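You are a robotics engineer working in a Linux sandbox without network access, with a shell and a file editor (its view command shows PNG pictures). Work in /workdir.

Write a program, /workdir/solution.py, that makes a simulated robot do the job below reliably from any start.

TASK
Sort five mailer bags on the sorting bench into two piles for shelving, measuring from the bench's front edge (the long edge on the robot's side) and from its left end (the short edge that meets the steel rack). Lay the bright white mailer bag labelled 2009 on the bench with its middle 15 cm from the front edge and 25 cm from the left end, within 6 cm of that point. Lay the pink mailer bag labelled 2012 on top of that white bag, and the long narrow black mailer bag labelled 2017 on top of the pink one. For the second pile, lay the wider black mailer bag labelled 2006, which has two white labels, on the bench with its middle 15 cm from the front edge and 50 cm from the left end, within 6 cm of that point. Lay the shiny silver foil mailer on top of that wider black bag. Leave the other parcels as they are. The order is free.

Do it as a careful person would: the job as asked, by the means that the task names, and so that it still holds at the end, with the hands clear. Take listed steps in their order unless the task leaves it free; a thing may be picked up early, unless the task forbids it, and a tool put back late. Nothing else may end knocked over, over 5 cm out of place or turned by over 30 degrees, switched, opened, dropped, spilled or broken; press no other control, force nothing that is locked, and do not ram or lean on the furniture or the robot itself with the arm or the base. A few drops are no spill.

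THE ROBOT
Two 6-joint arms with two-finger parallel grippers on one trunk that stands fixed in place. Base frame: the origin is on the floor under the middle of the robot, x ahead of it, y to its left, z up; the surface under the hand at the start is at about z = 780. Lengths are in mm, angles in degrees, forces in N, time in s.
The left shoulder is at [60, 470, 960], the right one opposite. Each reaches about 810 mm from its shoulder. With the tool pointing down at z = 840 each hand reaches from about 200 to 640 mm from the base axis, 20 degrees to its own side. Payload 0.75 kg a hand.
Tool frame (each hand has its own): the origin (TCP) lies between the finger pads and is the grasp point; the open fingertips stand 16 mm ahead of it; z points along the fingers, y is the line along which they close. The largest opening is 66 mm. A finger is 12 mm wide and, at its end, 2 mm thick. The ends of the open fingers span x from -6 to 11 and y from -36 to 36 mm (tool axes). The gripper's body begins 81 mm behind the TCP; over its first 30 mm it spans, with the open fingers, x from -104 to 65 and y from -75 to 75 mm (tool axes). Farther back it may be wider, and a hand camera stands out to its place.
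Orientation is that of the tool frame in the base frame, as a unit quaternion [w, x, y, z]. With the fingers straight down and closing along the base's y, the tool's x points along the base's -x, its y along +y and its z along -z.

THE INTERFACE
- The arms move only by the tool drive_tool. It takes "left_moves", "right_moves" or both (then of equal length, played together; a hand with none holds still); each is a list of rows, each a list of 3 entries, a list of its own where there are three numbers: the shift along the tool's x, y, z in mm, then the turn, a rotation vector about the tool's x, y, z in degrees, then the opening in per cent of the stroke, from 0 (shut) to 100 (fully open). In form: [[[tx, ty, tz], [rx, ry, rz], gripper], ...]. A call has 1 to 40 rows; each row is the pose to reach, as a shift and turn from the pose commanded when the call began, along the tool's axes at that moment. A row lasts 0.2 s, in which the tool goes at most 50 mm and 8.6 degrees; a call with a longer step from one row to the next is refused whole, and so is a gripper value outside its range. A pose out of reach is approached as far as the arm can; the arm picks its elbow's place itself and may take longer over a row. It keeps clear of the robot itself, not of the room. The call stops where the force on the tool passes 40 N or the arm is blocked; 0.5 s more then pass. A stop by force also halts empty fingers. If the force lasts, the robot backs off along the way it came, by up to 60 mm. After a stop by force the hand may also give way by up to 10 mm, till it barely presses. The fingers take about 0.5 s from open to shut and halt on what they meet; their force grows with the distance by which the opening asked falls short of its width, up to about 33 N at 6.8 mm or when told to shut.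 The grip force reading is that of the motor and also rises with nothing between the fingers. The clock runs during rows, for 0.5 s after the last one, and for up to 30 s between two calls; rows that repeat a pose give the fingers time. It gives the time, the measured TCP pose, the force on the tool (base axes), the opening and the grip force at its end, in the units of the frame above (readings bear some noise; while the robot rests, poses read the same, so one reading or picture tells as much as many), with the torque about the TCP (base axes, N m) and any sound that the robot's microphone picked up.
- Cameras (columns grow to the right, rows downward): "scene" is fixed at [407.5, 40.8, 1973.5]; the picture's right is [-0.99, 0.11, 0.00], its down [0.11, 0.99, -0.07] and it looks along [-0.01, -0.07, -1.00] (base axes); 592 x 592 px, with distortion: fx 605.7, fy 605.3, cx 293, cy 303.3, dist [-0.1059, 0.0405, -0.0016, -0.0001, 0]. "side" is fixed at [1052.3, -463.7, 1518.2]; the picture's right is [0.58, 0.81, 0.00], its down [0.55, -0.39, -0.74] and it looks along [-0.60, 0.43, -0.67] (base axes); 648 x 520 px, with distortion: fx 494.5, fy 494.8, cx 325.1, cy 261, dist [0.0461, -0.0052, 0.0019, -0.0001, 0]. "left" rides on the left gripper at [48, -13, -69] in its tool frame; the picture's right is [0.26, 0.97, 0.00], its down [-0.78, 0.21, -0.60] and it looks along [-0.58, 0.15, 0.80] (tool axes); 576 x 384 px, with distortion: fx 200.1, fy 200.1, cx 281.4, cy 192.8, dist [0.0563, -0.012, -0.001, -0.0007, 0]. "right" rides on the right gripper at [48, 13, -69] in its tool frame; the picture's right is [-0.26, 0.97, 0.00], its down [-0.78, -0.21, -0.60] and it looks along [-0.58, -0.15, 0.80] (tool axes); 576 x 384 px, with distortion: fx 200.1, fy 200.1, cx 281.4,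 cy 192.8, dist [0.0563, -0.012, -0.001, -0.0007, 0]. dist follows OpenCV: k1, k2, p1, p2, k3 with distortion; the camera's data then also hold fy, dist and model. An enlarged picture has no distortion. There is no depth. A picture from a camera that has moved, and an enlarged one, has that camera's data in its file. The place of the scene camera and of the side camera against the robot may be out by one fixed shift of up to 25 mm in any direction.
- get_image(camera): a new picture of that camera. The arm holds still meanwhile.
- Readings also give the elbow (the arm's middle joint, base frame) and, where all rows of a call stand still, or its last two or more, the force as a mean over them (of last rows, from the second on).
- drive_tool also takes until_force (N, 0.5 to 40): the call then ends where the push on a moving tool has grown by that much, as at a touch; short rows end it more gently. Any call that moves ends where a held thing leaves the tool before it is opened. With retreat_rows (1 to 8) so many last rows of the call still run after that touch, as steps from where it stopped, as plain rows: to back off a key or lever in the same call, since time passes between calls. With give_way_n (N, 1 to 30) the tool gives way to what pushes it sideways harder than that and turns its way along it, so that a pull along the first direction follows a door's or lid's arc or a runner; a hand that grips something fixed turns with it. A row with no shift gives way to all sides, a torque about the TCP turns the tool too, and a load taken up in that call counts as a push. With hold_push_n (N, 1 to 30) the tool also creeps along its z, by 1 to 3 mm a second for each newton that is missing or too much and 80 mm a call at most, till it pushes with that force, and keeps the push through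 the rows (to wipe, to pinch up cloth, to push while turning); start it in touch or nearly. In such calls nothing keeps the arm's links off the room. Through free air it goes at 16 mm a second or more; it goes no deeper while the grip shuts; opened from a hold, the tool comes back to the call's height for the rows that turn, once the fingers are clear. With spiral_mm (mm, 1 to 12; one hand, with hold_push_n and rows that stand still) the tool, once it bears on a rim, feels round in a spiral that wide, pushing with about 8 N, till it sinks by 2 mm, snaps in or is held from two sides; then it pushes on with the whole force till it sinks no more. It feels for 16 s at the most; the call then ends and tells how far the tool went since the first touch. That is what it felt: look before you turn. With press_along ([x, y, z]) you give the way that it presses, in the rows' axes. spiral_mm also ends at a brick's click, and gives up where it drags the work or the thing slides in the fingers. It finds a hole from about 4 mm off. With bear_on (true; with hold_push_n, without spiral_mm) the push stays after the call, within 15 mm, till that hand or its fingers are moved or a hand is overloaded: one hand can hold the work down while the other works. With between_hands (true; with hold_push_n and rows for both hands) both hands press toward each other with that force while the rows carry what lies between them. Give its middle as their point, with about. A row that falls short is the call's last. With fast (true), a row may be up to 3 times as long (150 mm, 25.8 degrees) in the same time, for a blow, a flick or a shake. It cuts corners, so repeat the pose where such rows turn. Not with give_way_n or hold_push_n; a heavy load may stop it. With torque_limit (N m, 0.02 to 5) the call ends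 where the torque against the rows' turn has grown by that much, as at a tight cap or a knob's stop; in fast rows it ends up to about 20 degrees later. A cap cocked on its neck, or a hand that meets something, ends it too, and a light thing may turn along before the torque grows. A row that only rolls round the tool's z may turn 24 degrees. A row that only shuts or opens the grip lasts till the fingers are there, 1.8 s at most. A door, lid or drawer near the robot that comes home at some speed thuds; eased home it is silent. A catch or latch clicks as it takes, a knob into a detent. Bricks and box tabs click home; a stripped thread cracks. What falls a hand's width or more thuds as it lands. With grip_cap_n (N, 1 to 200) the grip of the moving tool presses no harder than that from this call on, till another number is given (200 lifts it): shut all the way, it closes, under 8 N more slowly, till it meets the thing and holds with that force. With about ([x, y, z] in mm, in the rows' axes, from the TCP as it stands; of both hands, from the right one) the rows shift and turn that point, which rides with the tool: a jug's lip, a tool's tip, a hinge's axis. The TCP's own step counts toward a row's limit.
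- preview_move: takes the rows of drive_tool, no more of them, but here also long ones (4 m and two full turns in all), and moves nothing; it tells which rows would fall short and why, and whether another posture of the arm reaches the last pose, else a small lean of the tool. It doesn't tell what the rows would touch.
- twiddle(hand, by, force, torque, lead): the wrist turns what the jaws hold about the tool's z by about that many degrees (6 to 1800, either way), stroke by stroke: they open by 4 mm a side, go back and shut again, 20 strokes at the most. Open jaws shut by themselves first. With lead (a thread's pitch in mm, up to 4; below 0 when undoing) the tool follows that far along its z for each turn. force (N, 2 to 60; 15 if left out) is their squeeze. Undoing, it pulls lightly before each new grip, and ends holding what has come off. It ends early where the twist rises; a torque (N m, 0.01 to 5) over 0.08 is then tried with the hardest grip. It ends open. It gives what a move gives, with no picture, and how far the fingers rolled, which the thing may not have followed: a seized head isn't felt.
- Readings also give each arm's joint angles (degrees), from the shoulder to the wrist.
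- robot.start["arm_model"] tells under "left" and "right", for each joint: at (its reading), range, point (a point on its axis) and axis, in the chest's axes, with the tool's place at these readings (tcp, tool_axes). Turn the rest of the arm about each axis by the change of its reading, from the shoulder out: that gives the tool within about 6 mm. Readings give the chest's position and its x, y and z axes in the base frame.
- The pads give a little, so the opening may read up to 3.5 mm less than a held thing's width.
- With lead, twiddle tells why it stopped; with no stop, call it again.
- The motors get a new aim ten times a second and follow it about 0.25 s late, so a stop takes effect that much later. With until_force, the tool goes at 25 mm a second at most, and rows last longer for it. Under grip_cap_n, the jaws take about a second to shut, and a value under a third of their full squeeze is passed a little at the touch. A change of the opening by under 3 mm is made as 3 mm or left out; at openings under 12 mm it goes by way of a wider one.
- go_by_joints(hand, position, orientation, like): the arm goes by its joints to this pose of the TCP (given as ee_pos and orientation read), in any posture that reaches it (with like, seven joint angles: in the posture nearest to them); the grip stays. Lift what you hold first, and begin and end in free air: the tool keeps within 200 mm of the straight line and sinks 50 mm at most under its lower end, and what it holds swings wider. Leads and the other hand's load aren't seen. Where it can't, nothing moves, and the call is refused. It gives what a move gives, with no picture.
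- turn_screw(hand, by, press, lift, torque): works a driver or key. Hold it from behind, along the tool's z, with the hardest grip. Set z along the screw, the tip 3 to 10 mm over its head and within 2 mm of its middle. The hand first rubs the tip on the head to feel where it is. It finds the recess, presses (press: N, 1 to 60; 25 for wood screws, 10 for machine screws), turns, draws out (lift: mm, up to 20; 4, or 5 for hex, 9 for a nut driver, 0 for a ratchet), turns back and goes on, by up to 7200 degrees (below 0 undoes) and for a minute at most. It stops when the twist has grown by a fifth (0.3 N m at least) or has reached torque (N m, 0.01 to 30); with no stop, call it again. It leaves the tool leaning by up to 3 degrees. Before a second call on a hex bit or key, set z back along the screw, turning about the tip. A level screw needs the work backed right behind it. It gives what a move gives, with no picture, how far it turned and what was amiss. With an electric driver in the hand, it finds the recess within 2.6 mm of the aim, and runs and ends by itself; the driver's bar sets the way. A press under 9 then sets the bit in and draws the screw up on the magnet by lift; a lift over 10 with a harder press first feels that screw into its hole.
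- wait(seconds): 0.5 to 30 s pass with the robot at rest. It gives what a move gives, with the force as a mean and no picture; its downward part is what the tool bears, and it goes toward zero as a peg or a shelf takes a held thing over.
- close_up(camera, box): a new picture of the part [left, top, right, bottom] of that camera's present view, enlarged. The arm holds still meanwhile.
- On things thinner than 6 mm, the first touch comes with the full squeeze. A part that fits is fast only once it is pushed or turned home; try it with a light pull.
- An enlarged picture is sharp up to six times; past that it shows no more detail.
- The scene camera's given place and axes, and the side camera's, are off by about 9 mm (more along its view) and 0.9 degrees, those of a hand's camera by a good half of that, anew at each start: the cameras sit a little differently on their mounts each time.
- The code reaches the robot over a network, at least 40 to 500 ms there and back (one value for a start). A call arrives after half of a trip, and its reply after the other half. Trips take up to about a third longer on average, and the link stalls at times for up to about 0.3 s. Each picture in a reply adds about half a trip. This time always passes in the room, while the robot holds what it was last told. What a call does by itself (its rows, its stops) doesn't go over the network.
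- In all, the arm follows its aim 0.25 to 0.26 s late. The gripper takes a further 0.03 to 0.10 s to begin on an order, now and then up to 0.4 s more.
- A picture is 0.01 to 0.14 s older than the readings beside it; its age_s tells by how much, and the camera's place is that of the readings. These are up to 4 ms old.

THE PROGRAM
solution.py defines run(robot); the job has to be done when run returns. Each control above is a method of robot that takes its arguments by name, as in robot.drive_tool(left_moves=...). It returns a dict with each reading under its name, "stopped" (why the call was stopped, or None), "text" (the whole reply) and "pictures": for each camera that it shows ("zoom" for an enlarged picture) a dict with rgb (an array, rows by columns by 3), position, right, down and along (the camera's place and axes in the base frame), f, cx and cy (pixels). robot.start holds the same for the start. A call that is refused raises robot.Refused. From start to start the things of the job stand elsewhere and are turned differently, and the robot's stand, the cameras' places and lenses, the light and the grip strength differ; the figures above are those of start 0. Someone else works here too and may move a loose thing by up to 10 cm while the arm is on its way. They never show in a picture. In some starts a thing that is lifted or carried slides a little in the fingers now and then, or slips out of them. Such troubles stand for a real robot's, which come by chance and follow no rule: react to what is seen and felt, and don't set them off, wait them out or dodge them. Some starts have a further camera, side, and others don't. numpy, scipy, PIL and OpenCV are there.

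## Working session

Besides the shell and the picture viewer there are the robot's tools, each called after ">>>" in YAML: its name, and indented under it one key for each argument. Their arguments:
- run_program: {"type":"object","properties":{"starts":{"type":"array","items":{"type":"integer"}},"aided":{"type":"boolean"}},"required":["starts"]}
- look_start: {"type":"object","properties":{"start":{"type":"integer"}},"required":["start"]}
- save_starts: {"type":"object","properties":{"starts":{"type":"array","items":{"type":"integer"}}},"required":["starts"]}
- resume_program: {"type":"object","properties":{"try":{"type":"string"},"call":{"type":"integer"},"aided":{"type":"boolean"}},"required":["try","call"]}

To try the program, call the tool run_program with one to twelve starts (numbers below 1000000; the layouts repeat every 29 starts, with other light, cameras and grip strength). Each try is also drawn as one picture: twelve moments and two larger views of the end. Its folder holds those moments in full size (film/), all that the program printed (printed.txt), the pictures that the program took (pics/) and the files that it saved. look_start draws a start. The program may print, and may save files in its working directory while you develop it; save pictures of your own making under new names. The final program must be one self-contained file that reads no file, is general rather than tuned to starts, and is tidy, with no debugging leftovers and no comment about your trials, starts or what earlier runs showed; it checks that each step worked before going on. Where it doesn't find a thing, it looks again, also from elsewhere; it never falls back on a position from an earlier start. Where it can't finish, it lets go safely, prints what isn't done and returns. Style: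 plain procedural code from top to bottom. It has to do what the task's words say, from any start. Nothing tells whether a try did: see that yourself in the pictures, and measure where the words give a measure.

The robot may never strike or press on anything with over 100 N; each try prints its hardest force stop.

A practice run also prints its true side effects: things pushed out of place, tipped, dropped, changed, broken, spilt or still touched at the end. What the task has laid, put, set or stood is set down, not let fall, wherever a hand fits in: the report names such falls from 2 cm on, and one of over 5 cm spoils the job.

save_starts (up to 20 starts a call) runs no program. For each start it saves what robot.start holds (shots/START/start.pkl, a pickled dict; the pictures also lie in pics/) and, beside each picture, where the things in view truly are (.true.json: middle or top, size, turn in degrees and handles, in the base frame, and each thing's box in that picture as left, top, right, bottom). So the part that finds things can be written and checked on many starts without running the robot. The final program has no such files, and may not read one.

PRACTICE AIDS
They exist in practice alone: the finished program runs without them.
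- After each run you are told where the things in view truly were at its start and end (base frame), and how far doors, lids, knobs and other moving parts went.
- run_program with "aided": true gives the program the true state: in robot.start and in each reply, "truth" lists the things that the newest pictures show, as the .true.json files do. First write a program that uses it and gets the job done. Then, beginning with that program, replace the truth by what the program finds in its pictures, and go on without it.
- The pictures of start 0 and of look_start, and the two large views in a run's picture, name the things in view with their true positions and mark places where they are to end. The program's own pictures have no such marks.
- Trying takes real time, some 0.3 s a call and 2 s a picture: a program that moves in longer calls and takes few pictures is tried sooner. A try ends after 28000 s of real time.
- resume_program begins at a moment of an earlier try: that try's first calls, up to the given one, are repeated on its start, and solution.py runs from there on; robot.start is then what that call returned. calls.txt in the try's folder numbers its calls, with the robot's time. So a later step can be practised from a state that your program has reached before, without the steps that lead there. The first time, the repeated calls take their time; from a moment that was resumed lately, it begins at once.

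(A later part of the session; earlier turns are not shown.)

```bash
cd /workdir && wc -l dev/main.py && sed -n 1,400p dev/main.py
```

```text
802 dev/main.py
"""Sort five mailer bags on the bench into two piles.

The scene camera finds the bench's edges and the bags. Each bag is pinched at
its middle from above, carried low and set down, and a new picture after every
move decides what comes next. Lengths are in mm, angles in degrees.
"""
import cv2
import numpy as np
from scipy.spatial.transform import Rotation

# ---------------------------------------------------------------- the job

BENCH_Z = 780.0
BENCH_DEPTH = 750.0
RACK_DEPTH = 280.0                # this far from the front edge, the rack is near the bench's left end
SEAM = 16.0                       # height of a lying bag's outline over what bears it

# Outline, thickness and colour of each bag, and what it is to lie on: another
# bag, or a point on the bench (from the front edge, from the left end).
BAGS = {
    "white": dict(size=(212, 152), thick=42, colour="white", on=(150, 250), title="white bag 2009"),
    "pink": dict(size=(165, 132), thick=33, colour="pink", on="white", title="pink bag 2012"),
    "long": dict(size=(230, 108), thick=38, colour="black", on="pink", title="long black bag 2017"),
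    "wide": dict(size=(202, 162), thick=34, colour="black", on=(150, 500), title="wide black bag 2006"),
    "foil": dict(size=(190, 118), thick=30, colour="foil", on="wide", title="foil mailer"),
}

# How much a spot of each colour speaks for a bag's lying there.
LOOKS = {
    "white": dict(white=1.0, label=1.0, foil=0.2, other=0.1, bench=-1.0, black=-0.5, pink=-0.5, card=-1.0),
    "pink": dict(white=0.0, label=0.0, foil=0.0, other=-0.2, bench=-1.0, black=-0.5, pink=1.0, card=-1.0),
    "long": dict(white=-0.1, label=-0.1, foil=-0.1, other=0.1, bench=-1.0, black=1.0, pink=-0.7, card=-1.0),
    "wide": dict(white=0.5, label=0.5, foil=0.1, other=0.4, bench=-1.0, black=1.0, pink=-0.7, card=-1.0),
    "foil": dict(white=0.2, label=0.1, foil=1.0, other=0.2, bench=-1.0, black=-0.5, pink=-0.7, card=-1.0),
}

MOST_TRIES = 9                    # moves spent on any one bag

# ---------------------------------------------------------------- the robot

SHOULDER = {"left": np.array([60.0, 470.0, 960.0]), "right": np.array([60.0, -470.0, 960.0])}
PARK = {"left": np.array([250.0, 640.0, 1020.0]), "right": np.array([250.0, -640.0, 1020.0])}
LOOKOUT = {"left": np.array([350.0, 130.0, 1170.0]), "right": np.array([350.0, -260.0, 1170.0])}
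TRAVEL_Z = 985.0
UPPER_ARM, FOREARM, HAND, FINGERTIP = 306.0, 300.0, 200.0, 16.0
STRETCH = 586.0                   # farthest comfortable place of the wrist from the shoulder
EASY_REACH, FAR_REACH = 640.0, 715.0
DOWN = np.diag([-1.0, 1.0, -1.0])
UP = np.array([0.0, 0.0, 1.0])

# Corners of the gripper's body, in tool axes.
BODY = np.array([[x, y, z] for z in (-81.0, -125.0)
                 for x, y in ((-104, -35), (-104, 35), (-35, -75), (-35, 75), (65, -75), (65, 75))])

# Top views cover this grid of base frame points.
CELL = 3.0
GRID = np.stack(np.meshgrid(np.arange(60, 1000, CELL), np.arange(-700, 700, CELL), indexing="ij"), -1)


# ---------------------------------------------------------------- geometry

def ramp(value, low, high):
    """0 at low, 1 at high, and level beyond them."""
    return np.clip((value - low) / (high - low), 0.0, 1.0)


def unit(angle):
    return np.array([np.cos(np.radians(angle)), np.sin(np.radians(angle))])


def fold(angle):
    """The angle between two lines, from -90 to 90."""
    return (angle + 90.0) % 180.0 - 90.0


def turn(axis, angle):
    return Rotation.from_euler(axis, angle, degrees=True).as_matrix()


def at_height(xy, z):
    return np.concatenate([xy, np.full(xy.shape[:-1] + (1,), z)], -1)


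def tool_axes(yaw, lean=0.0):
    """Fingers down, leaning out toward yaw, and closing level across it."""
    return turn("z", yaw) @ turn("y", -lean) @ DOWN


def heading(hand, xy):
    return np.degrees(np.arctan2(xy[1] - SHOULDER[hand][1], xy[0] - SHOULDER[hand][0]))


def reach(hand, xy):
    return np.linalg.norm(xy - SHOULDER[hand][:2], axis=-1)


def comfortable(hand, position, axes):
    """Whether the arm takes this pose without stretching out or straightening its wrist."""
    wrist = position - HAND * axes[:, 2] - SHOULDER[hand]
    span = np.linalg.norm(wrist)
    if not 200.0 < span < STRETCH:
        return False
    rise = np.degrees(np.arcsin(wrist[2] / span))
    bend = np.degrees(np.arccos((FOREARM ** 2 + span ** 2 - UPPER_ARM ** 2) / (2 * FOREARM * span)))
    out, up = unit(rise - bend)
    forearm = np.append(out * wrist[:2] / np.linalg.norm(wrist[:2]), up)
    return forearm @ axes[:, 2] < np.cos(np.radians(18.0))


def reachable_pose(hand, position, axes, opening):
    """The pose, drawn toward the shoulder as far as the arm needs."""
    wrist = position - HAND * axes[:, 2] - SHOULDER[hand]
    most = np.sqrt(max(STRETCH ** 2 - wrist[2] ** 2, 0.0))
    return position - np.append(wrist[:2], 0.0) * max(0.0, 1.0 - most / np.linalg.norm(wrist[:2])), axes, opening


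def inside(points, middle, angle, size):
    """How deep points lie within a rectangle (below 0: outside it)."""
    offset = points - middle
    return np.minimum(size[0] / 2 - np.abs(offset @ unit(angle)), size[1] / 2 - np.abs(offset @ unit(angle + 90)))


def on_bench(job, points):
    """Distance of points from the bench's front edge and from its left end."""
    offset = points - job["corner"]
    return offset @ unit(job["angle"]), offset @ unit(job["angle"] - 90)


def footprint(job, name, points=GRID):
    bag = job["bags"][name]
    return inside(points, bag["at"], bag["angle"], BAGS[name]["size"])


def overlap(job, name, middle, angle, other):
    """The area in mm2 that a bag lying at middle shares with another bag."""
    shared = (inside(GRID, middle, angle, BAGS[name]["size"]) > 5) & (footprint(job, other) > 5)
    return shared.sum() * CELL ** 2


def laid_before(job, name):
    """The known bags that can lie under this one."""
    return [other for other in job["order"][:job["order"].index(name)] if other in job["bags"]]


def lying_on(job, name):
    """The bags that lie on this one, the topmost last."""
    bag = job["bags"][name]
    return [other for other in job["order"][job["order"].index(name) + 1:]
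            if other in job["bags"] and overlap(job, name, bag["at"], bag["angle"], other) > 1500]


def bearing_height(job, name, xy):
    """The height over the bench of what bears a bag whose middle is at xy."""
    return max([0.0] + [(job["bags"][other]["level"] + BAGS[other]["thick"]) * ramp(footprint(job, other, xy), -25, 25)
                        for other in laid_before(job, name)])


# ---------------------------------------------------------------- moving the hands
# A pose is (position, axes, opening); job["aim"] holds each hand's last one.

def measured(job, hand):
    w, x, y, z = job["reading"][hand + "_orientation"]
    return np.array(job["reading"][hand + "_ee_pos"], float), Rotation.from_quat([x, y, z, w]).as_matrix()


def glide(start, end, step=40.0, swing=7.0):
    """Poses that lead from start to end, easing in and out."""
    spin = Rotation.from_matrix(start[1].T @ end[1]).as_rotvec()
    rows = max(np.linalg.norm(end[0] - start[0]) / step, np.degrees(np.linalg.norm(spin)) / swing)
    weights = np.ones(int(np.ceil(rows + 1.0)))
    weights[[0, -1]] = 0.5
    return [(start[0] + (end[0] - start[0]) * part, start[1] @ Rotation.from_rotvec(spin * part).as_matrix(), end[2])
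            for part in np.cumsum(weights) / weights.sum()]


def drive(job, hand, poses):
    """Play poses on one hand. Gives why it did not get to the last one, or None."""
    for first in range(0, len(poses), 40):
        part = poses[first:first + 40]
        origin, axes, _ = job["aim"][hand]
        rows = [[(axes.T @ (position - origin)).tolist(),
                 Rotation.from_matrix(axes.T @ goal).as_rotvec(degrees=True).tolist(), float(opening)]
                for position, goal, opening in part]
        try:
            job["reading"] = job["robot"].drive_tool(**{hand + "_moves": rows})
        except job["robot"].Refused:
            return "refused"
        job["aim"][hand] = part[-1]
        trouble = job["reading"]["stopped"]
        if not trouble and first + 40 >= len(poses) and np.linalg.norm(measured(job, hand)[0] - part[-1][0]) > 45:
            trouble = "fell short"
        if trouble:
            job["aim"][hand] = (*measured(job, hand), part[-1][2])
            return trouble
    return None


def go(job, hand, *stations, step=48.0):
    poses = [job["aim"][hand]]
    for station in stations:
        poses += glide(poses[-1], station, step)
    return drive(job, hand, poses[1:])


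def gate(job, hand, xy, axes, opening):
    """The pose over the front of the bench from which xy is reached straight on, clear of the rack."""
    back = max(0.0, on_bench(job, xy)[0] - 170.0)
    return reachable_pose(hand, at_height(xy - back * unit(job["angle"]), TRAVEL_Z), axes, opening)


def park(job, hand):
    """Take the empty hand out of the cameras' way."""
    home = (PARK[hand], tool_axes(heading(hand, PARK[hand])), 100)
    for _ in range(2):
        position, axes, opening = job["aim"][hand]
        low = "corner" in job and position[2] < TRAVEL_Z - 15
        if not go(job, hand, *([gate(job, hand, position[:2], axes, opening)] if low else []), home):
            break
    # An absolute move restores the arm's usual posture and ends any drift between aim and command.
    x, y, z, w = Rotation.from_matrix(home[1]).as_quat()
    try:
        job["reading"] = job["robot"].go_by_joints(hand=hand, position=home[0].tolist(), orientation=[w, x, y, z],
                                                   like=list(job["robot"].start[hand + "_joint angles"]))
        job["aim"][hand] = (*measured(job, hand), 100) if job["reading"]["stopped"] else home
    except job["robot"].Refused:
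        job["aim"][hand] = (*measured(job, hand), 100)


# ---------------------------------------------------------------- pictures

def project(camera, points):
    offset = np.asarray(points, float) - camera["position"]
    depth = np.maximum(offset @ camera["along"], 1.0)
    x, y = offset @ camera["right"] / depth, offset @ camera["down"] / depth
    if "dist" in camera:
        k1, k2, p1, p2, k3 = camera["dist"]
        r2 = np.minimum(x * x + y * y, 3.2)
        k = 1 + k1 * r2 + k2 * r2 ** 2 + k3 * r2 ** 3
        x, y = x * k + 2 * p1 * x * y + p2 * (r2 + 2 * x * x), y * k + p1 * (r2 + 2 * y * y) + 2 * p2 * x * y
    return np.stack([camera["f"] * x + camera["cx"], camera.get("fy", camera["f"]) * y + camera["cy"]], -1)


def along_sight(camera, points, z):
    """Where the lines of sight through these points meet the level z."""
    eye = np.asarray(camera["position"], float)
    return eye[:2] + (points[..., :2] - eye[:2]) * (z - eye[2]) / (points[..., 2:] - eye[2])


def top_view(camera, z, grid=GRID):
    """The picture laid out on the level z, and which cells it shows."""
    pixel = project(camera, at_height(grid, z)).astype(np.float32)
    height, width = camera["rgb"].shape[:2]
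    seen = (pixel > 1).all(-1) & (pixel[..., 0] < width - 2) & (pixel[..., 1] < height - 2)
    rgb = cv2.GaussianBlur(camera["rgb"].astype(np.float32), (0, 0), 0.6)
    return cv2.remap(rgb, pixel[..., 0], pixel[..., 1], cv2.INTER_LINEAR, borderMode=cv2.BORDER_REPLICATE), seen


def blur(image, mm):
    return cv2.GaussianBlur(image.astype(np.float32), (0, 0), mm / CELL)


def sample(image, points):
    cell = ((points - GRID[0, 0]) / CELL).astype(np.float32)
    return cv2.remap(image.astype(np.float32), cell[..., 1], cell[..., 0], cv2.INTER_LINEAR)


def match(image, angle, size, rim=0.0):
    """For each cell, the sum of image over a rectangle around it (or its rim), per rectangle's area."""
    half = int(np.hypot(*size) / 2 / CELL + 1.5 * rim / CELL) + 2
    cells = np.stack(np.meshgrid(*[np.arange(-half, half + 1) * CELL] * 2, indexing="ij"), -1)
    depth = inside(cells, np.zeros(2), angle, size)
    shape = ramp(depth, -5, -9) * ramp(depth, -rim - 4, -rim) if rim else ramp(depth, -4, 4)
    total = cv2.filter2D(image.astype(np.float32), -1, shape.astype(np.float32), borderType=cv2.BORDER_CONSTANT)
    return total * CELL ** 2 / (size[0] * size[1])


def behind_arms(job, camera):
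    """The cells of a top view that the arms hide."""
    hidden = np.zeros(GRID.shape[:2], np.uint8)
    ball = np.vstack([np.eye(3), -np.eye(3), np.array(np.meshgrid(*[[-0.6, 0.6]] * 3)).reshape(3, -1).T])
    for hand in SHOULDER:
        position, axes = measured(job, hand)
        elbow, wrist = np.array(job["reading"][hand + "_elbow"], float), position - HAND * axes[:, 2]
        body = position + BODY @ axes.T
        tips = position + np.array([[0, -36, FINGERTIP], [0, 36, FINGERTIP]]) @ axes.T
        parts = [([tip, tip - 45 * axes[:, 2]], 10) for tip in tips]
        parts += [(body, 12), (np.vstack([body[2:], tips]), 12), ([position - 100 * axes[:, 2], wrist], 55),
                  ([wrist, elbow], 55), ([elbow, SHOULDER[hand]], 70)]
        for ends, radius in parts:
            points = (np.array(ends)[:, None] + radius * ball).reshape(-1, 3)
            if points[:, 2].max() < camera["position"][2] - 2:
                cells = (along_sight(camera, points, BENCH_Z + SEAM) - GRID[0, 0]) / CELL
                cv2.fillConvexPoly(hidden, cv2.convexHull(cells[:, ::-1].astype(np.int32)), 1)
    return hidden > 0


def take_picture(job, name):
    """A new picture. A hand goes up over the bench for its own and comes back."""
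    if name in SHOULDER:
        go(job, name, (LOOKOUT[name], tool_axes(0.0, 10.0), 100))
    camera = dict(job["robot"].get_image(camera=name)["pictures"][name])
    camera["position"] = np.asarray(camera["position"], float) + (job["shift"] if name == "scene" else 0.0)
    camera["hidden"] = behind_arms(job, camera)
    if name in SHOULDER:
        park(job, name)
    return camera


def spare_cameras(job):
    return [name for name in ("side", "left", "right") if name in job["robot"].start["pictures"]]


# ---------------------------------------------------------------- finding the bench and the bags

def find_bench(camera):
    """The bench's front left corner, the direction of its depth, and how clear the edges are (0 to 1)."""
    rgb, seen = top_view(camera, BENCH_Z)
    seen &= ~camera["hidden"]
    light = np.log(rgb.mean(-1) + 4)
    middle = seen & (np.abs(GRID[..., 0] - 520) < 220) & (np.abs(GRID[..., 1]) < 280)
    if not middle.any():
        return None, None, 0.0
    light -= np.percentile(light[middle], 60)

    def best_edge(origin, inward, along, offsets, span):
        points = origin + offsets[:, None, None] * inward + span[None, :, None] * along
        within, beyond = sample(light, points + 4 * inward), sample(light, points - 4 * inward)
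        step = 0.7 * ramp(np.abs(within - beyond), 0, 0.25) + 0.3 * ramp(within - beyond, 0, 0.8)
        like_bench = ramp(np.maximum(np.abs(sample(light, points + 15 * inward)), np.abs(within)), 0.6, 0.3)
        score = (step * like_bench * np.where(within > beyond, 1.0, 0.5) * (sample(seen, points) > 0.99)).mean(1)
        score = np.convolve(score, np.hanning(7) / 3, "same")
        return score.max(), offsets[score.argmax()]

    front_score, front, angle = max(
        (*best_edge(np.zeros(2), unit(a), unit(a + 90), np.arange(100.0, 400), np.arange(-450.0, 300, 6)), a)
        for a in np.arange(-12, 12.1, 0.5))
    end_score, end = max(
        best_edge(front * unit(angle), unit(angle + a - 90), unit(angle + a), np.arange(-650.0, -150),
                  np.arange(10.0, BENCH_DEPTH - 40, 6)) for a in (-1.0, -0.5, 0.0, 0.5, 1.0))
    return front * unit(angle) + end * unit(angle - 90), angle, min(front_score, end_score)


def colours(job, camera):
    """For each colour, how far each cell of the top view has it, judged against the bare bench."""
    rgb, seen = top_view(camera, BENCH_Z + SEAM)
    seen &= ~camera["hidden"]
    logs = np.log(rgb + 4)
    tone = np.dstack([logs.mean(-1), logs[..., 0] - logs[..., 1], logs[..., :2].mean(-1) - logs[..., 2]])
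    rough = np.sqrt(blur((tone[..., 0] - blur(tone[..., 0], 6)) ** 2, 8))
    grain = np.sqrt(blur((tone[..., 0] - blur(tone[..., 0], 3)) ** 2, 4))
    depth, across = on_bench(job, GRID)
    bench = seen & (depth > 10) & (depth < BENCH_DEPTH - 30) & (across > 10)

    if bench.any():
        # Take off the tone of the bare bench, which changes slowly across the picture.
        plain = bench & (rough <= np.percentile(rough[bench], 45))
        smooth = blur(tone, 4)
        x, y = (GRID[..., 0] - 550) / 400, GRID[..., 1] / 600
        terms = np.dstack([np.ones_like(x), x, y, x * x, x * y, y * y])
        bare = np.median(smooth[plain], 0)
        for tolerance in (0.3, 0.15, 0.1, 0.07):
            error = np.abs(smooth - bare)
            good = plain & (error[..., 0] < tolerance) & (error[..., 1:].max(-1) < 0.03)
            rows = terms[good]
            bare = terms @ np.linalg.solve(rows.T @ rows + np.diag([1e-6] + [20.0] * 5), rows.T @ smooth[good])
        tone -= bare

    light, red, yellow = blur(tone[..., 0], 2), blur(tone[..., 1], 3), blur(tone[..., 2], 3)
    dusky = ramp(blur(tone[..., 0], 8), 0.02, -0.12)
    tests = {
        "black": ramp(light, -0.95, -1.35),
        "card": np.maximum(ramp(yellow - red, 0.08, 0.16) * ramp(red, 0.12, 0.2), ramp(red, 0.5, 0.6)),
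        "pink": ramp(red, 0.10, 0.18),
        "foil": ramp(yellow, 0.035, 0.06) * np.maximum(dusky, ramp(yellow, 0.07, 0.1)) * ramp(rough, 0.03, 0.06),
        "white": (ramp(yellow, 0.015, 0.035) * ramp(light, -0.45, -0.25)
                  * np.maximum(ramp(light, 0.0, 0.1), ramp(rough, 0.015, 0.035))),
        "label": ramp(light, 0.08, 0.16) * np.maximum(ramp(light, 0.15, 0.25), ramp(rough, 0.015, 0.035)),
        "bench": ramp(light, -0.7, -0.4) * ramp(np.abs(yellow), 0.06, 0.04) * ramp(grain, 0.08, 0.04),
        "other": 1.0,
    }
    rest, shares = seen.astype(np.float32), {}
    for colour, test in tests.items():
        shares[colour] = rest * test
        rest = rest - shares[colour]
    return shares


def likeness(name, shares):
    return sum(weight * shares[colour] for colour, weight in LOOKS[name].items())


def outline_in_view(job, camera, name):
    """How deep each cell of a top view lies within a bag as it is known."""
    level = job["bags"][name]["level"]
    return footprint(job, name, along_sight(camera, at_height(GRID, BENCH_Z + SEAM), BENCH_Z + SEAM + level))


def fit_bag(job, camera, shares, name):
    """The outline that fits a bag best in the top view, or None if the picture does not bear it out."""
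    known = job["bags"].get(name)
```

```bash
cd /workdir && sed -n 400,800p dev/main.py
```

```text
    known = job["bags"].get(name)
    level = known["level"] if known else 0.0
    eye = camera["position"][2] - BENCH_Z - SEAM
    size = np.array(BAGS[name]["size"]) * eye / (eye - level)
    depth, across = on_bench(job, GRID)
    beside = (depth < -5) | (across < -5)
    visible = sum(shares.values())

    # What other things account for says little about this bag.
    explained = job["clutter"] * (1.0 if known else 0.0)
    for other in laid_before(job, name):
        explained = np.maximum(explained, likeness(other, shares) * (outline_in_view(job, camera, other) > -5))
    support = likeness(name, shares)
    support = np.where(beside, np.minimum(support, 0.0) - 0.2, np.minimum(support, support * (1.0 - 0.75 * explained)))
    spill = shares[BAGS[name]["colour"]] * ~beside

    nearest = np.minimum(*[reach(hand, GRID) for hand in SHOULDER])
    prior = -ramp(nearest, 780, 880) - ramp(np.minimum(depth, across), 20, 0)
    away = np.full(GRID.shape[:2], np.inf)
    if known:
        expected = along_sight(camera, at_height(known["at"], BENCH_Z + SEAM + level), BENCH_Z + SEAM)
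        away = np.linalg.norm(GRID - expected, axis=-1)
        prior -= 0.06 * ramp(away, 0, 60) + 0.15 * ramp(away, 60, 400)
        # Near where it was last seen, it may well lie under an arm or another bag.
        support += 0.45 * (1.0 - visible) * ramp(outline_in_view(job, camera, name), -130, -90)
    if name == "wide":
        # Its two labels tell it from other dark things.
        labels = match(shares["white"] + shares["label"], 0, (130, 130))
        prior -= 0.6 * ramp(labels, 0.2, 0.05) * ramp(away, 60, 150)

    def attempt(angle):
        score = blur(match(support, angle, size) - 1.2 * match(spill, angle, size, 22.0), 4)
        cell = np.unravel_index((score + prior).argmax(), score.shape)
        turned = ramp(abs(fold(angle - known["angle"])), 0, 30) if known else 0.0
        return score[cell] + prior[cell] - 0.03 * turned, angle, cell, score[cell]

    coarse = max(attempt(angle) for angle in range(-90, 90, 12))[1]
    _, angle, cell, score = max(attempt(coarse + change) for change in (-8, -4, 0, 4, 8))
    outline = inside(GRID, GRID[cell], angle, size)
    shown = visible[outline > 0].mean()
    if score < (0.27 if away[cell] < 160 else 0.05 + 0.4 * shown):
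        return None
    return dict(middle=GRID[cell], angle=float(angle), shown=float(shown), outline=outline)


def survey(job, camera, names):
    """The bags' places, with those of the named ones as this picture shows them, and the named ones it lacks."""
    shares, fits = colours(job, camera), {}
    for name in reversed(job["order"]):
        if name in names:
            fits[name] = fit_bag(job, camera, shares, name)
            outline = fits[name] and fits[name]["outline"]
        else:
            outline = outline_in_view(job, camera, name) if name in job["bags"] else None
        if outline is not None:
            shares = {colour: share * ramp(outline, -2, -6) for colour, share in shares.items()}

    # From the bottom up: the higher a bag lies, the nearer it is to the camera than the top view has it.
    new = dict(job, bags=dict(job["bags"]))
    for name in filter(fits.get, job["order"]):
        seen_at = at_height(fits[name]["middle"], BENCH_Z + SEAM)
        level = job["bags"][name]["level"] if name in job["bags"] else 0.0
        for _ in range(4):
            level = bearing_height(new, name, along_sight(camera, seen_at, BENCH_Z + SEAM + level))
        new["bags"][name] = dict(at=along_sight(camera, seen_at, BENCH_Z + SEAM + level), level=level,
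                                 angle=fits[name]["angle"], shown=fits[name]["shown"])
    return new["bags"], [name for name in names if not fits[name]]


def spare_picture(job, name, trusted):
    """A picture from another camera, shifted so that it agrees with the scene camera about the trusted bags."""
    camera = take_picture(job, name)
    if trusted:
        bags, lacking = survey(job, camera, trusted)
        errors = [job["bags"][bag]["at"] - bags[bag]["at"] for bag in trusted
                  if bag not in lacking and bags[bag]["shown"] > 0.6]
        if errors:
            camera["position"] += np.append(np.median(errors, 0), 0.0)
    return camera


def locate_bench(job):
    """Find the bench's edges, from elsewhere if the scene camera does not show them. True if found."""
    for name in ["scene"] + spare_cameras(job):
        corner, angle, clearness = find_bench(spare_picture(job, name, [] if name == "scene" else list(job["bags"])))
        if clearness > 0.3:
            job["corner"], job["angle"] = corner, angle
            return True
    return False


def locate_bags(job):
    """Bring the bags' places up to date, from elsewhere for those that the scene camera does not show."""
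    scene = take_picture(job, "scene")
    job["bags"], lacking = survey(job, scene, list(BAGS))
    # A bag under another one stays where it was last seen.
    lacking = [name for name in lacking if name not in job["bags"] or not lying_on(job, name)]
    for name in spare_cameras(job):
        if lacking:
            camera = spare_picture(job, name, [bag for bag in job["bags"] if bag not in lacking])
            job["bags"], lacking = survey(job, camera, lacking)
    for name in lacking:
        job["bags"].pop(name, None)

    job["clutter"] = blur(1.0 - colours(job, scene)["bench"], 6) > 0.6
    for name in job["bags"]:
        job["clutter"] &= outline_in_view(job, scene, name) < -12


# ---------------------------------------------------------------- camera to hand

def fingertip_offset(job, hand, spot):
    """Show the fingers to the scene camera, open and shut. Gives their place as read less their place as seen."""
    axes = tool_axes(job["angle"], 58.0)
    position = at_height(spot, BENCH_Z + 110.0)
    if go(job, hand, (position + 90 * UP, tool_axes(job["angle"], 30.0), 100), (position, axes, 100), step=40.0):
        return None
    scene = job["robot"].start["pictures"]["scene"]
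    corners = project(scene, position + np.array([[x, y, 0.0] for x in (-90, 90) for y in (-90, 90)]))
    height, width = scene["rgb"].shape[:2]
    box = np.clip([*corners.min(0), *corners.max(0)], 0, [width, height] * 2).astype(int).tolist()
    if min(box[2] - box[0], box[3] - box[1]) < 30:
        return None
    views = []
    for opening in (100, 0):
        if drive(job, hand, [(position, axes, opening)] * 3):
            return None
        views.append(job["robot"].close_up(camera="scene", box=box)["pictures"]["zoom"])
    position, axes = measured(job, hand)
    tip = position + FINGERTIP * axes[:, 2]

    # The shut fingers are what has turned dark; their tips are its foremost point.
    grid = tip[:2] + np.stack(np.meshgrid(*[np.arange(-80.0, 80.0)] * 2, indexing="ij"), -1)
    (spread, seen), (shut, _) = [top_view(view, tip[2], grid) for view in views]
    darker = cv2.GaussianBlur(np.log(spread.mean(-1) + 4) - np.log(shut.mean(-1) + 4), (0, 0), 0.8) > 0.35
    count, labels, stats, _ = cv2.connectedComponentsWithStats((darker & seen).astype(np.uint8))
    if count < 2 or stats[1:, cv2.CC_STAT_AREA].max() < 150:
        return None
    fingers = grid[labels == 1 + stats[1:, cv2.CC_STAT_AREA].argmax()]
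    forward = tip[:2] - along_sight(scene, tip - 30 * axes[:, 2], tip[2])
    ahead = fingers @ forward / np.linalg.norm(forward)
    offset = tip[:2] - fingers[ahead > ahead.max() - 4].mean(0)
    return offset if np.linalg.norm(offset) < 70 else None


def calibrate(job):
    """Correct the scene camera's place by where it sees the fingertips over bare bench."""
    depth, across = on_bench(job, GRID)
    taken = job["clutter"] | (depth < 0) | (across < 0)
    for name in job["bags"]:
        taken |= footprint(job, name) > 0
    room = cv2.distanceTransform((~taken).astype(np.uint8), cv2.DIST_L2, 3) * CELL
    offsets = []
    for hand in SHOULDER:
        aside = np.abs(GRID[..., 1] - SHOULDER[hand][1])
        merit = np.minimum(room, 110) - np.abs(GRID[..., 0] - 430) * 0.3 - np.abs(aside - 400) * 0.3
        merit[(depth > RACK_DEPTH) | (reach(hand, GRID) > EASY_REACH)] = -np.inf
        offset = fingertip_offset(job, hand, GRID[np.unravel_index(merit.argmax(), merit.shape)])
        park(job, hand)
        if offset is not None:
            offsets.append(offset)
    if offsets:
        job["shift"] = np.append(np.mean(offsets, 0), 0.0)
        for bag in job["bags"].values():
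            bag["at"] = bag["at"] + job["shift"][:2]


# ---------------------------------------------------------------- moving a bag

def plan_move(job, hand, name, goal, angle, level):
    """How a hand takes a bag to goal: pinch point, yaw, lean and the turn on the way. None if out of reach."""
    bag, size = job["bags"][name], BAGS[name]["size"]
    facing = heading(hand, bag["at"])
    wish = fold(angle - bag["angle"])
    # Best are upright fingers that close across the bag's width, and a bag that ends in line with its base.
    options = []
    for lean in range(0, 49, 3):
        for yaw in facing + np.arange(-90, 91, 10):
            for spin in {wish, wish - 180 * np.sign(wish), 0.7 * wish, 0.4 * wish, 0.0}:
                twist = abs(yaw + spin - heading(hand, goal))
                cost = (lean + 1.5 * max(0, lean - 33) + 0.17 * size[0] / size[1] * abs(fold(yaw - bag["angle"]))
                        + 0.4 * abs(fold(wish - spin)) + 0.05 * abs(spin) + 0.04 * twist + 0.08 * abs(yaw - facing))
                if twist < 130:
                    options.append((cost, lean, yaw, spin))

    best, least = None, np.inf
    for cost, lean, yaw, spin in sorted(options):
        if cost >= least:
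            break
        axes, end_axes = tool_axes(yaw, lean), tool_axes(yaw + spin, min(lean, 33))
        for pull in (0, 12, 25, 40, 55, 75, 95):
            pinch = bag["at"] - pull * unit(facing)
            depth, across = on_bench(job, pinch + (BODY @ axes.T)[:, :2])
            if depth.max() > RACK_DEPTH:
                pinch = pinch + max(0.0, 12.0 - across.min()) * unit(job["angle"] - 90)
            # The soft arm draws in a little as it lets go.
            place = goal + turn("z", spin)[:2, :2] @ (pinch - bag["at"]) + 10 * unit(heading(hand, goal))
            if (footprint(job, name, pinch) > 15
                    and comfortable(hand, at_height(pinch, BENCH_Z + bag["level"] + 15), axes)
                    and all(comfortable(hand, at_height(place, BENCH_Z + level + z), end_axes) for z in (25, 90))):
                cost += 0.7 * np.linalg.norm(pinch - bag["at"])
                if cost < least:
                    least, best = cost, dict(hand=hand, name=name, goal=goal, level=level, pinch=pinch, place=place,
                                             yaw=yaw, lean=lean, spin=spin, axes=axes, end_axes=end_axes)
                break
    return best


def height_on_the_way(job, move):
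    """The top of the highest other bag that the carried one passes over."""
    bag, highest = job["bags"][move["name"]], 0.0
    for other in set(job["bags"]) - {move["name"]}:
        outline = GRID[footprint(job, other) > 8][::5]
        for part in np.linspace(0, 1, 9):
            middle, angle = bag["at"] + (move["goal"] - bag["at"]) * part, bag["angle"] + move["spin"] * part
            if (inside(outline, middle, angle, BAGS[move["name"]]["size"]) > 0).any():
                highest = max(highest, job["bags"][other]["level"] + BAGS[other]["thick"])
    return highest


def press_on_bag(job, move):
    """Press the open fingers into the bag. True if they are there, and the bag still is."""
    hand, name, pinch = move["hand"], move["name"], move["pinch"]
    bag, axes = job["bags"][name], move["axes"]
    tips_on_bench = BENCH_Z - FINGERTIP * axes[2, 2]
    highest = max(other["level"] for other in job["bags"].values())
    above = reachable_pose(hand, at_height(pinch, tips_on_bench + highest + 85), axes, 100)
    if go(job, hand, gate(job, hand, pinch, tool_axes(move["yaw"], move["lean"] / 2), 100), above):
        return False

    # The arm is softer far out, so it is aimed deeper there for the same push.
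    pressed = at_height(pinch, tips_on_bench + 0.85 * bag["level"] + np.interp(reach(hand, pinch), (330, 560), (6, 1)))
    if go(job, hand, (pressed, axes, 100), step=22.0) and measured(job, hand)[0][2] > pressed[2] + 25:
        return False

    # Someone may have moved the bag meanwhile. The arm hides much of it, so one doubt in a row is enough.
    bags, _ = survey(job, take_picture(job, "scene"), [name])
    job["doubted"] = not job["doubted"] and np.linalg.norm(bags[name]["at"] - bag["at"]) > 35
    return not job["doubted"]


def carry_bag(job, move):
    """Pinch the bag, carry it and lower it. Notes where it should now be, and whether it was set down."""
    hand, name, axes, end_axes = move["hand"], move["name"], move["axes"], move["end_axes"]
    bag, pressed = job["bags"][name], job["aim"][hand][0]
    tips_on_bench = BENCH_Z - FINGERTIP * axes[2, 2]
    over = height_on_the_way(job, move)
    carry = tips_on_bench + (over + 44 if over else 22)

    def aloft(xy, facing):
        sag = np.interp(reach(hand, xy), (360, 690), (15, 45))
        return reachable_pose(hand, at_height(xy, carry + sag), facing, 0)

    # All in one call, since the film creeps out of the fingers with time. A row that
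    # only shut them would wait for them, so the first rows move by a hair.
    lifted, arrived = aloft(move["pinch"], axes), aloft(move["place"], end_axes)
    lowered = (at_height(move["place"], tips_on_bench + move["level"] + 6), end_axes, 0)
    poses = [(pressed + 0.3 * (row % 2) * UP, axes, 0) for row in range(3)]
    poses += glide(poses[-1], lifted) + glide(lifted, arrived) + glide(arrived, lowered, 30.0)
    trouble = drive(job, hand, poses)

    position, axes = measured(job, hand)
    job["order"] = [other for other in job["order"] if other != name] + [name]
    if trouble and np.linalg.norm(position - lowered[0]) > 20:
        level = bearing_height(job, name, position[:2])
        job["bags"][name] = dict(bag, at=position[:2], level=level)
        job["set_down"].discard(name)
        if "left the tool" not in trouble:
            go(job, hand, (at_height(position[:2], min(position[2], tips_on_bench + level + 6)), axes, 0), step=15.0)
        return
    job["bags"][name] = dict(bag, at=move["goal"], level=move["level"], angle=bag["angle"] + move["spin"])
    # Pinched film can read as no opening at all; after a long move the next picture tells if it came along.
    if trouble or job["reading"][hand + "_opening"] > 0.1 or np.linalg.norm(move["goal"] - bag["at"]) > 80:
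        job["set_down"].add(name)


def let_go(job, hand):
    """Open the fingers and draw them straight up, without dragging the bag along."""
    for opening in (60, 100):
        if job["reading"][hand + "_opening"] < 30:
            drive(job, hand, [(*job["aim"][hand][:2], opening)])
    for _ in range(2):
        position, axes, opening = job["aim"][hand]
        if not go(job, hand, reachable_pose(hand, position - 40 * axes[:, 2] + 45 * UP, axes, opening), step=25.0):
            break


# ---------------------------------------------------------------- what to do next

def belong_under(name):
    base = BAGS[name]["on"]
    return belong_under(base) + [base] if base in BAGS else []


def destination(job, name):
    """Where a bag is to lie: its middle, its angle and the height of what bears it."""
    base = BAGS[name]["on"]
    if base in BAGS:
        below = job["bags"][base]
        return below["at"], below["angle"], below["level"] + BAGS[base]["thick"]
    square = job["angle"] + 90 * np.round((job["bags"][name]["angle"] - job["angle"]) / 90)
    return job["corner"] + base[0] * unit(job["angle"]) + base[1] * unit(job["angle"] - 90), square, 0.0


def in_place(job, name):
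    """Whether a bag has been set down where it belongs, on the right things and on nothing else."""
    if name not in job["set_down"] or any(other not in job["bags"] for other in belong_under(name) + [name]):
        return False
    beneath = [other for other in laid_before(job, name) if name in lying_on(job, other)]
    if beneath != belong_under(name):
        return False
    # A bag that bears another, or has often been moved, is not taken up again for a small error.
    tolerance = 45 if lying_on(job, name) or job["tries"][name] >= 4 else 28
    return np.linalg.norm(job["bags"][name]["at"] - destination(job, name)[0]) < tolerance


def free_spot(job, name, hand, next_hand):
    """A bare place on the bench for a bag that hand brings and next_hand fetches."""
    bag = job["bags"][name]
    depth, across = on_bench(job, GRID)
    taken = job["clutter"] | (depth < 0) | (across < np.where(depth > RACK_DEPTH, 100, 30))
    for other in job["bags"]:
        if other != name:
            taken |= footprint(job, other) > -8
        # A bag that is put aside stays for a while, so it keeps off the places of the piles.
        if hand == next_hand and not belong_under(other):
            taken |= inside(GRID, *destination(job, other)[:2], BAGS[other]["size"]) > 0
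    near, far = np.sort([reach(hand, GRID), reach(next_hand, GRID)], 0)
    effort = (0.1 * np.linalg.norm(GRID - bag["at"], axis=-1) + np.maximum(near - 590, 0) + np.maximum(far - 590, 0)
              + 5 * np.maximum(far - 690, 0) + 5 * np.maximum(300 - near, 0))
    options = []
    for angle in (bag["angle"], job["angle"], job["angle"] + 90):
        cost = effort + 3000 * match(taken, angle, np.array(BAGS[name]["size"]) + 20.0)
        cell = np.unravel_index(cost.argmin(), cost.shape)
        options.append((cost[cell] + 0.5 * abs(fold(angle - bag["angle"])), angle, cell))
    _, angle, cell = min(options)
    return GRID[cell], angle, 0.0


def next_move(job, name):
    """The move that brings this bag nearer to its place, or clears the way for it. None if no hand can."""
    goal, angle, level = destination(job, name)
    in_the_way = lying_on(job, name) + [other for other in job["bags"] if other not in belong_under(name) + [name]
                                        and overlap(job, name, goal, angle, other) > 600]
    if in_the_way:
        name = max(in_the_way, key=job["order"].index)
        while lying_on(job, name):
            name = lying_on(job, name)[-1]
    bag = job["bags"][name]
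    fetcher = layer = min(SHOULDER, key=lambda hand: reach(hand, bag["at"]))

    move = None
    if not in_the_way:
        layer = min(SHOULDER, key=lambda hand: (reach(hand, goal) > EASY_REACH,
                                                max(reach(hand, bag["at"]), reach(hand, goal))))
        if reach(layer, bag["at"]) < FAR_REACH:
            move = plan_move(job, layer, name, goal, angle, level)
    # Failing that, the nearer hand puts it where the other can take it, or at least draws it closer.
    closer = bag["at"] - 90 * unit(heading(fetcher, bag["at"]))
    return (move or plan_move(job, fetcher, name, *free_spot(job, name, fetcher, layer))
            or plan_move(job, fetcher, name, closer, bag["angle"], 0.0))


def next_bag(job):
    """The first bag that is not in place and can be laid now, or None."""
    for name in BAGS:
        if (name in job["bags"] and job["tries"][name] < MOST_TRIES and not in_place(job, name)
                and all(in_place(job, other) for other in belong_under(name))):
            return name
    return None


def run(robot):
    job = dict(robot=robot, reading=robot.start, aim={}, shift=np.zeros(3), doubted=False,
               bags={}, clutter=np.zeros(GRID.shape[:2], bool),
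               order=list(BAGS),          # a bag can lie only on those before it
               set_down=set(), tries=dict.fromkeys(BAGS, 0))
    for hand in SHOULDER:
        job["aim"][hand] = (*measured(job, hand), 100)
    for hand in SHOULDER:
        park(job, hand)

    if not locate_bench(job):
        print("Not done: the bench's edges were not found, so no bag was moved.")
        return
    locate_bags(job)
    calibrate(job)
    locate_bench(job)
    locate_bags(job)

    while name := next_bag(job):
        job["tries"][name] += 1
        move = next_move(job, name)
        if move:
            if press_on_bag(job, move):
                carry_bag(job, move)
            let_go(job, move["hand"])
            park(job, move["hand"])
        locate_bags(job)

    undone = [BAGS[name]["title"] + (" is not in place" if name in job["bags"] else " was not found")
```

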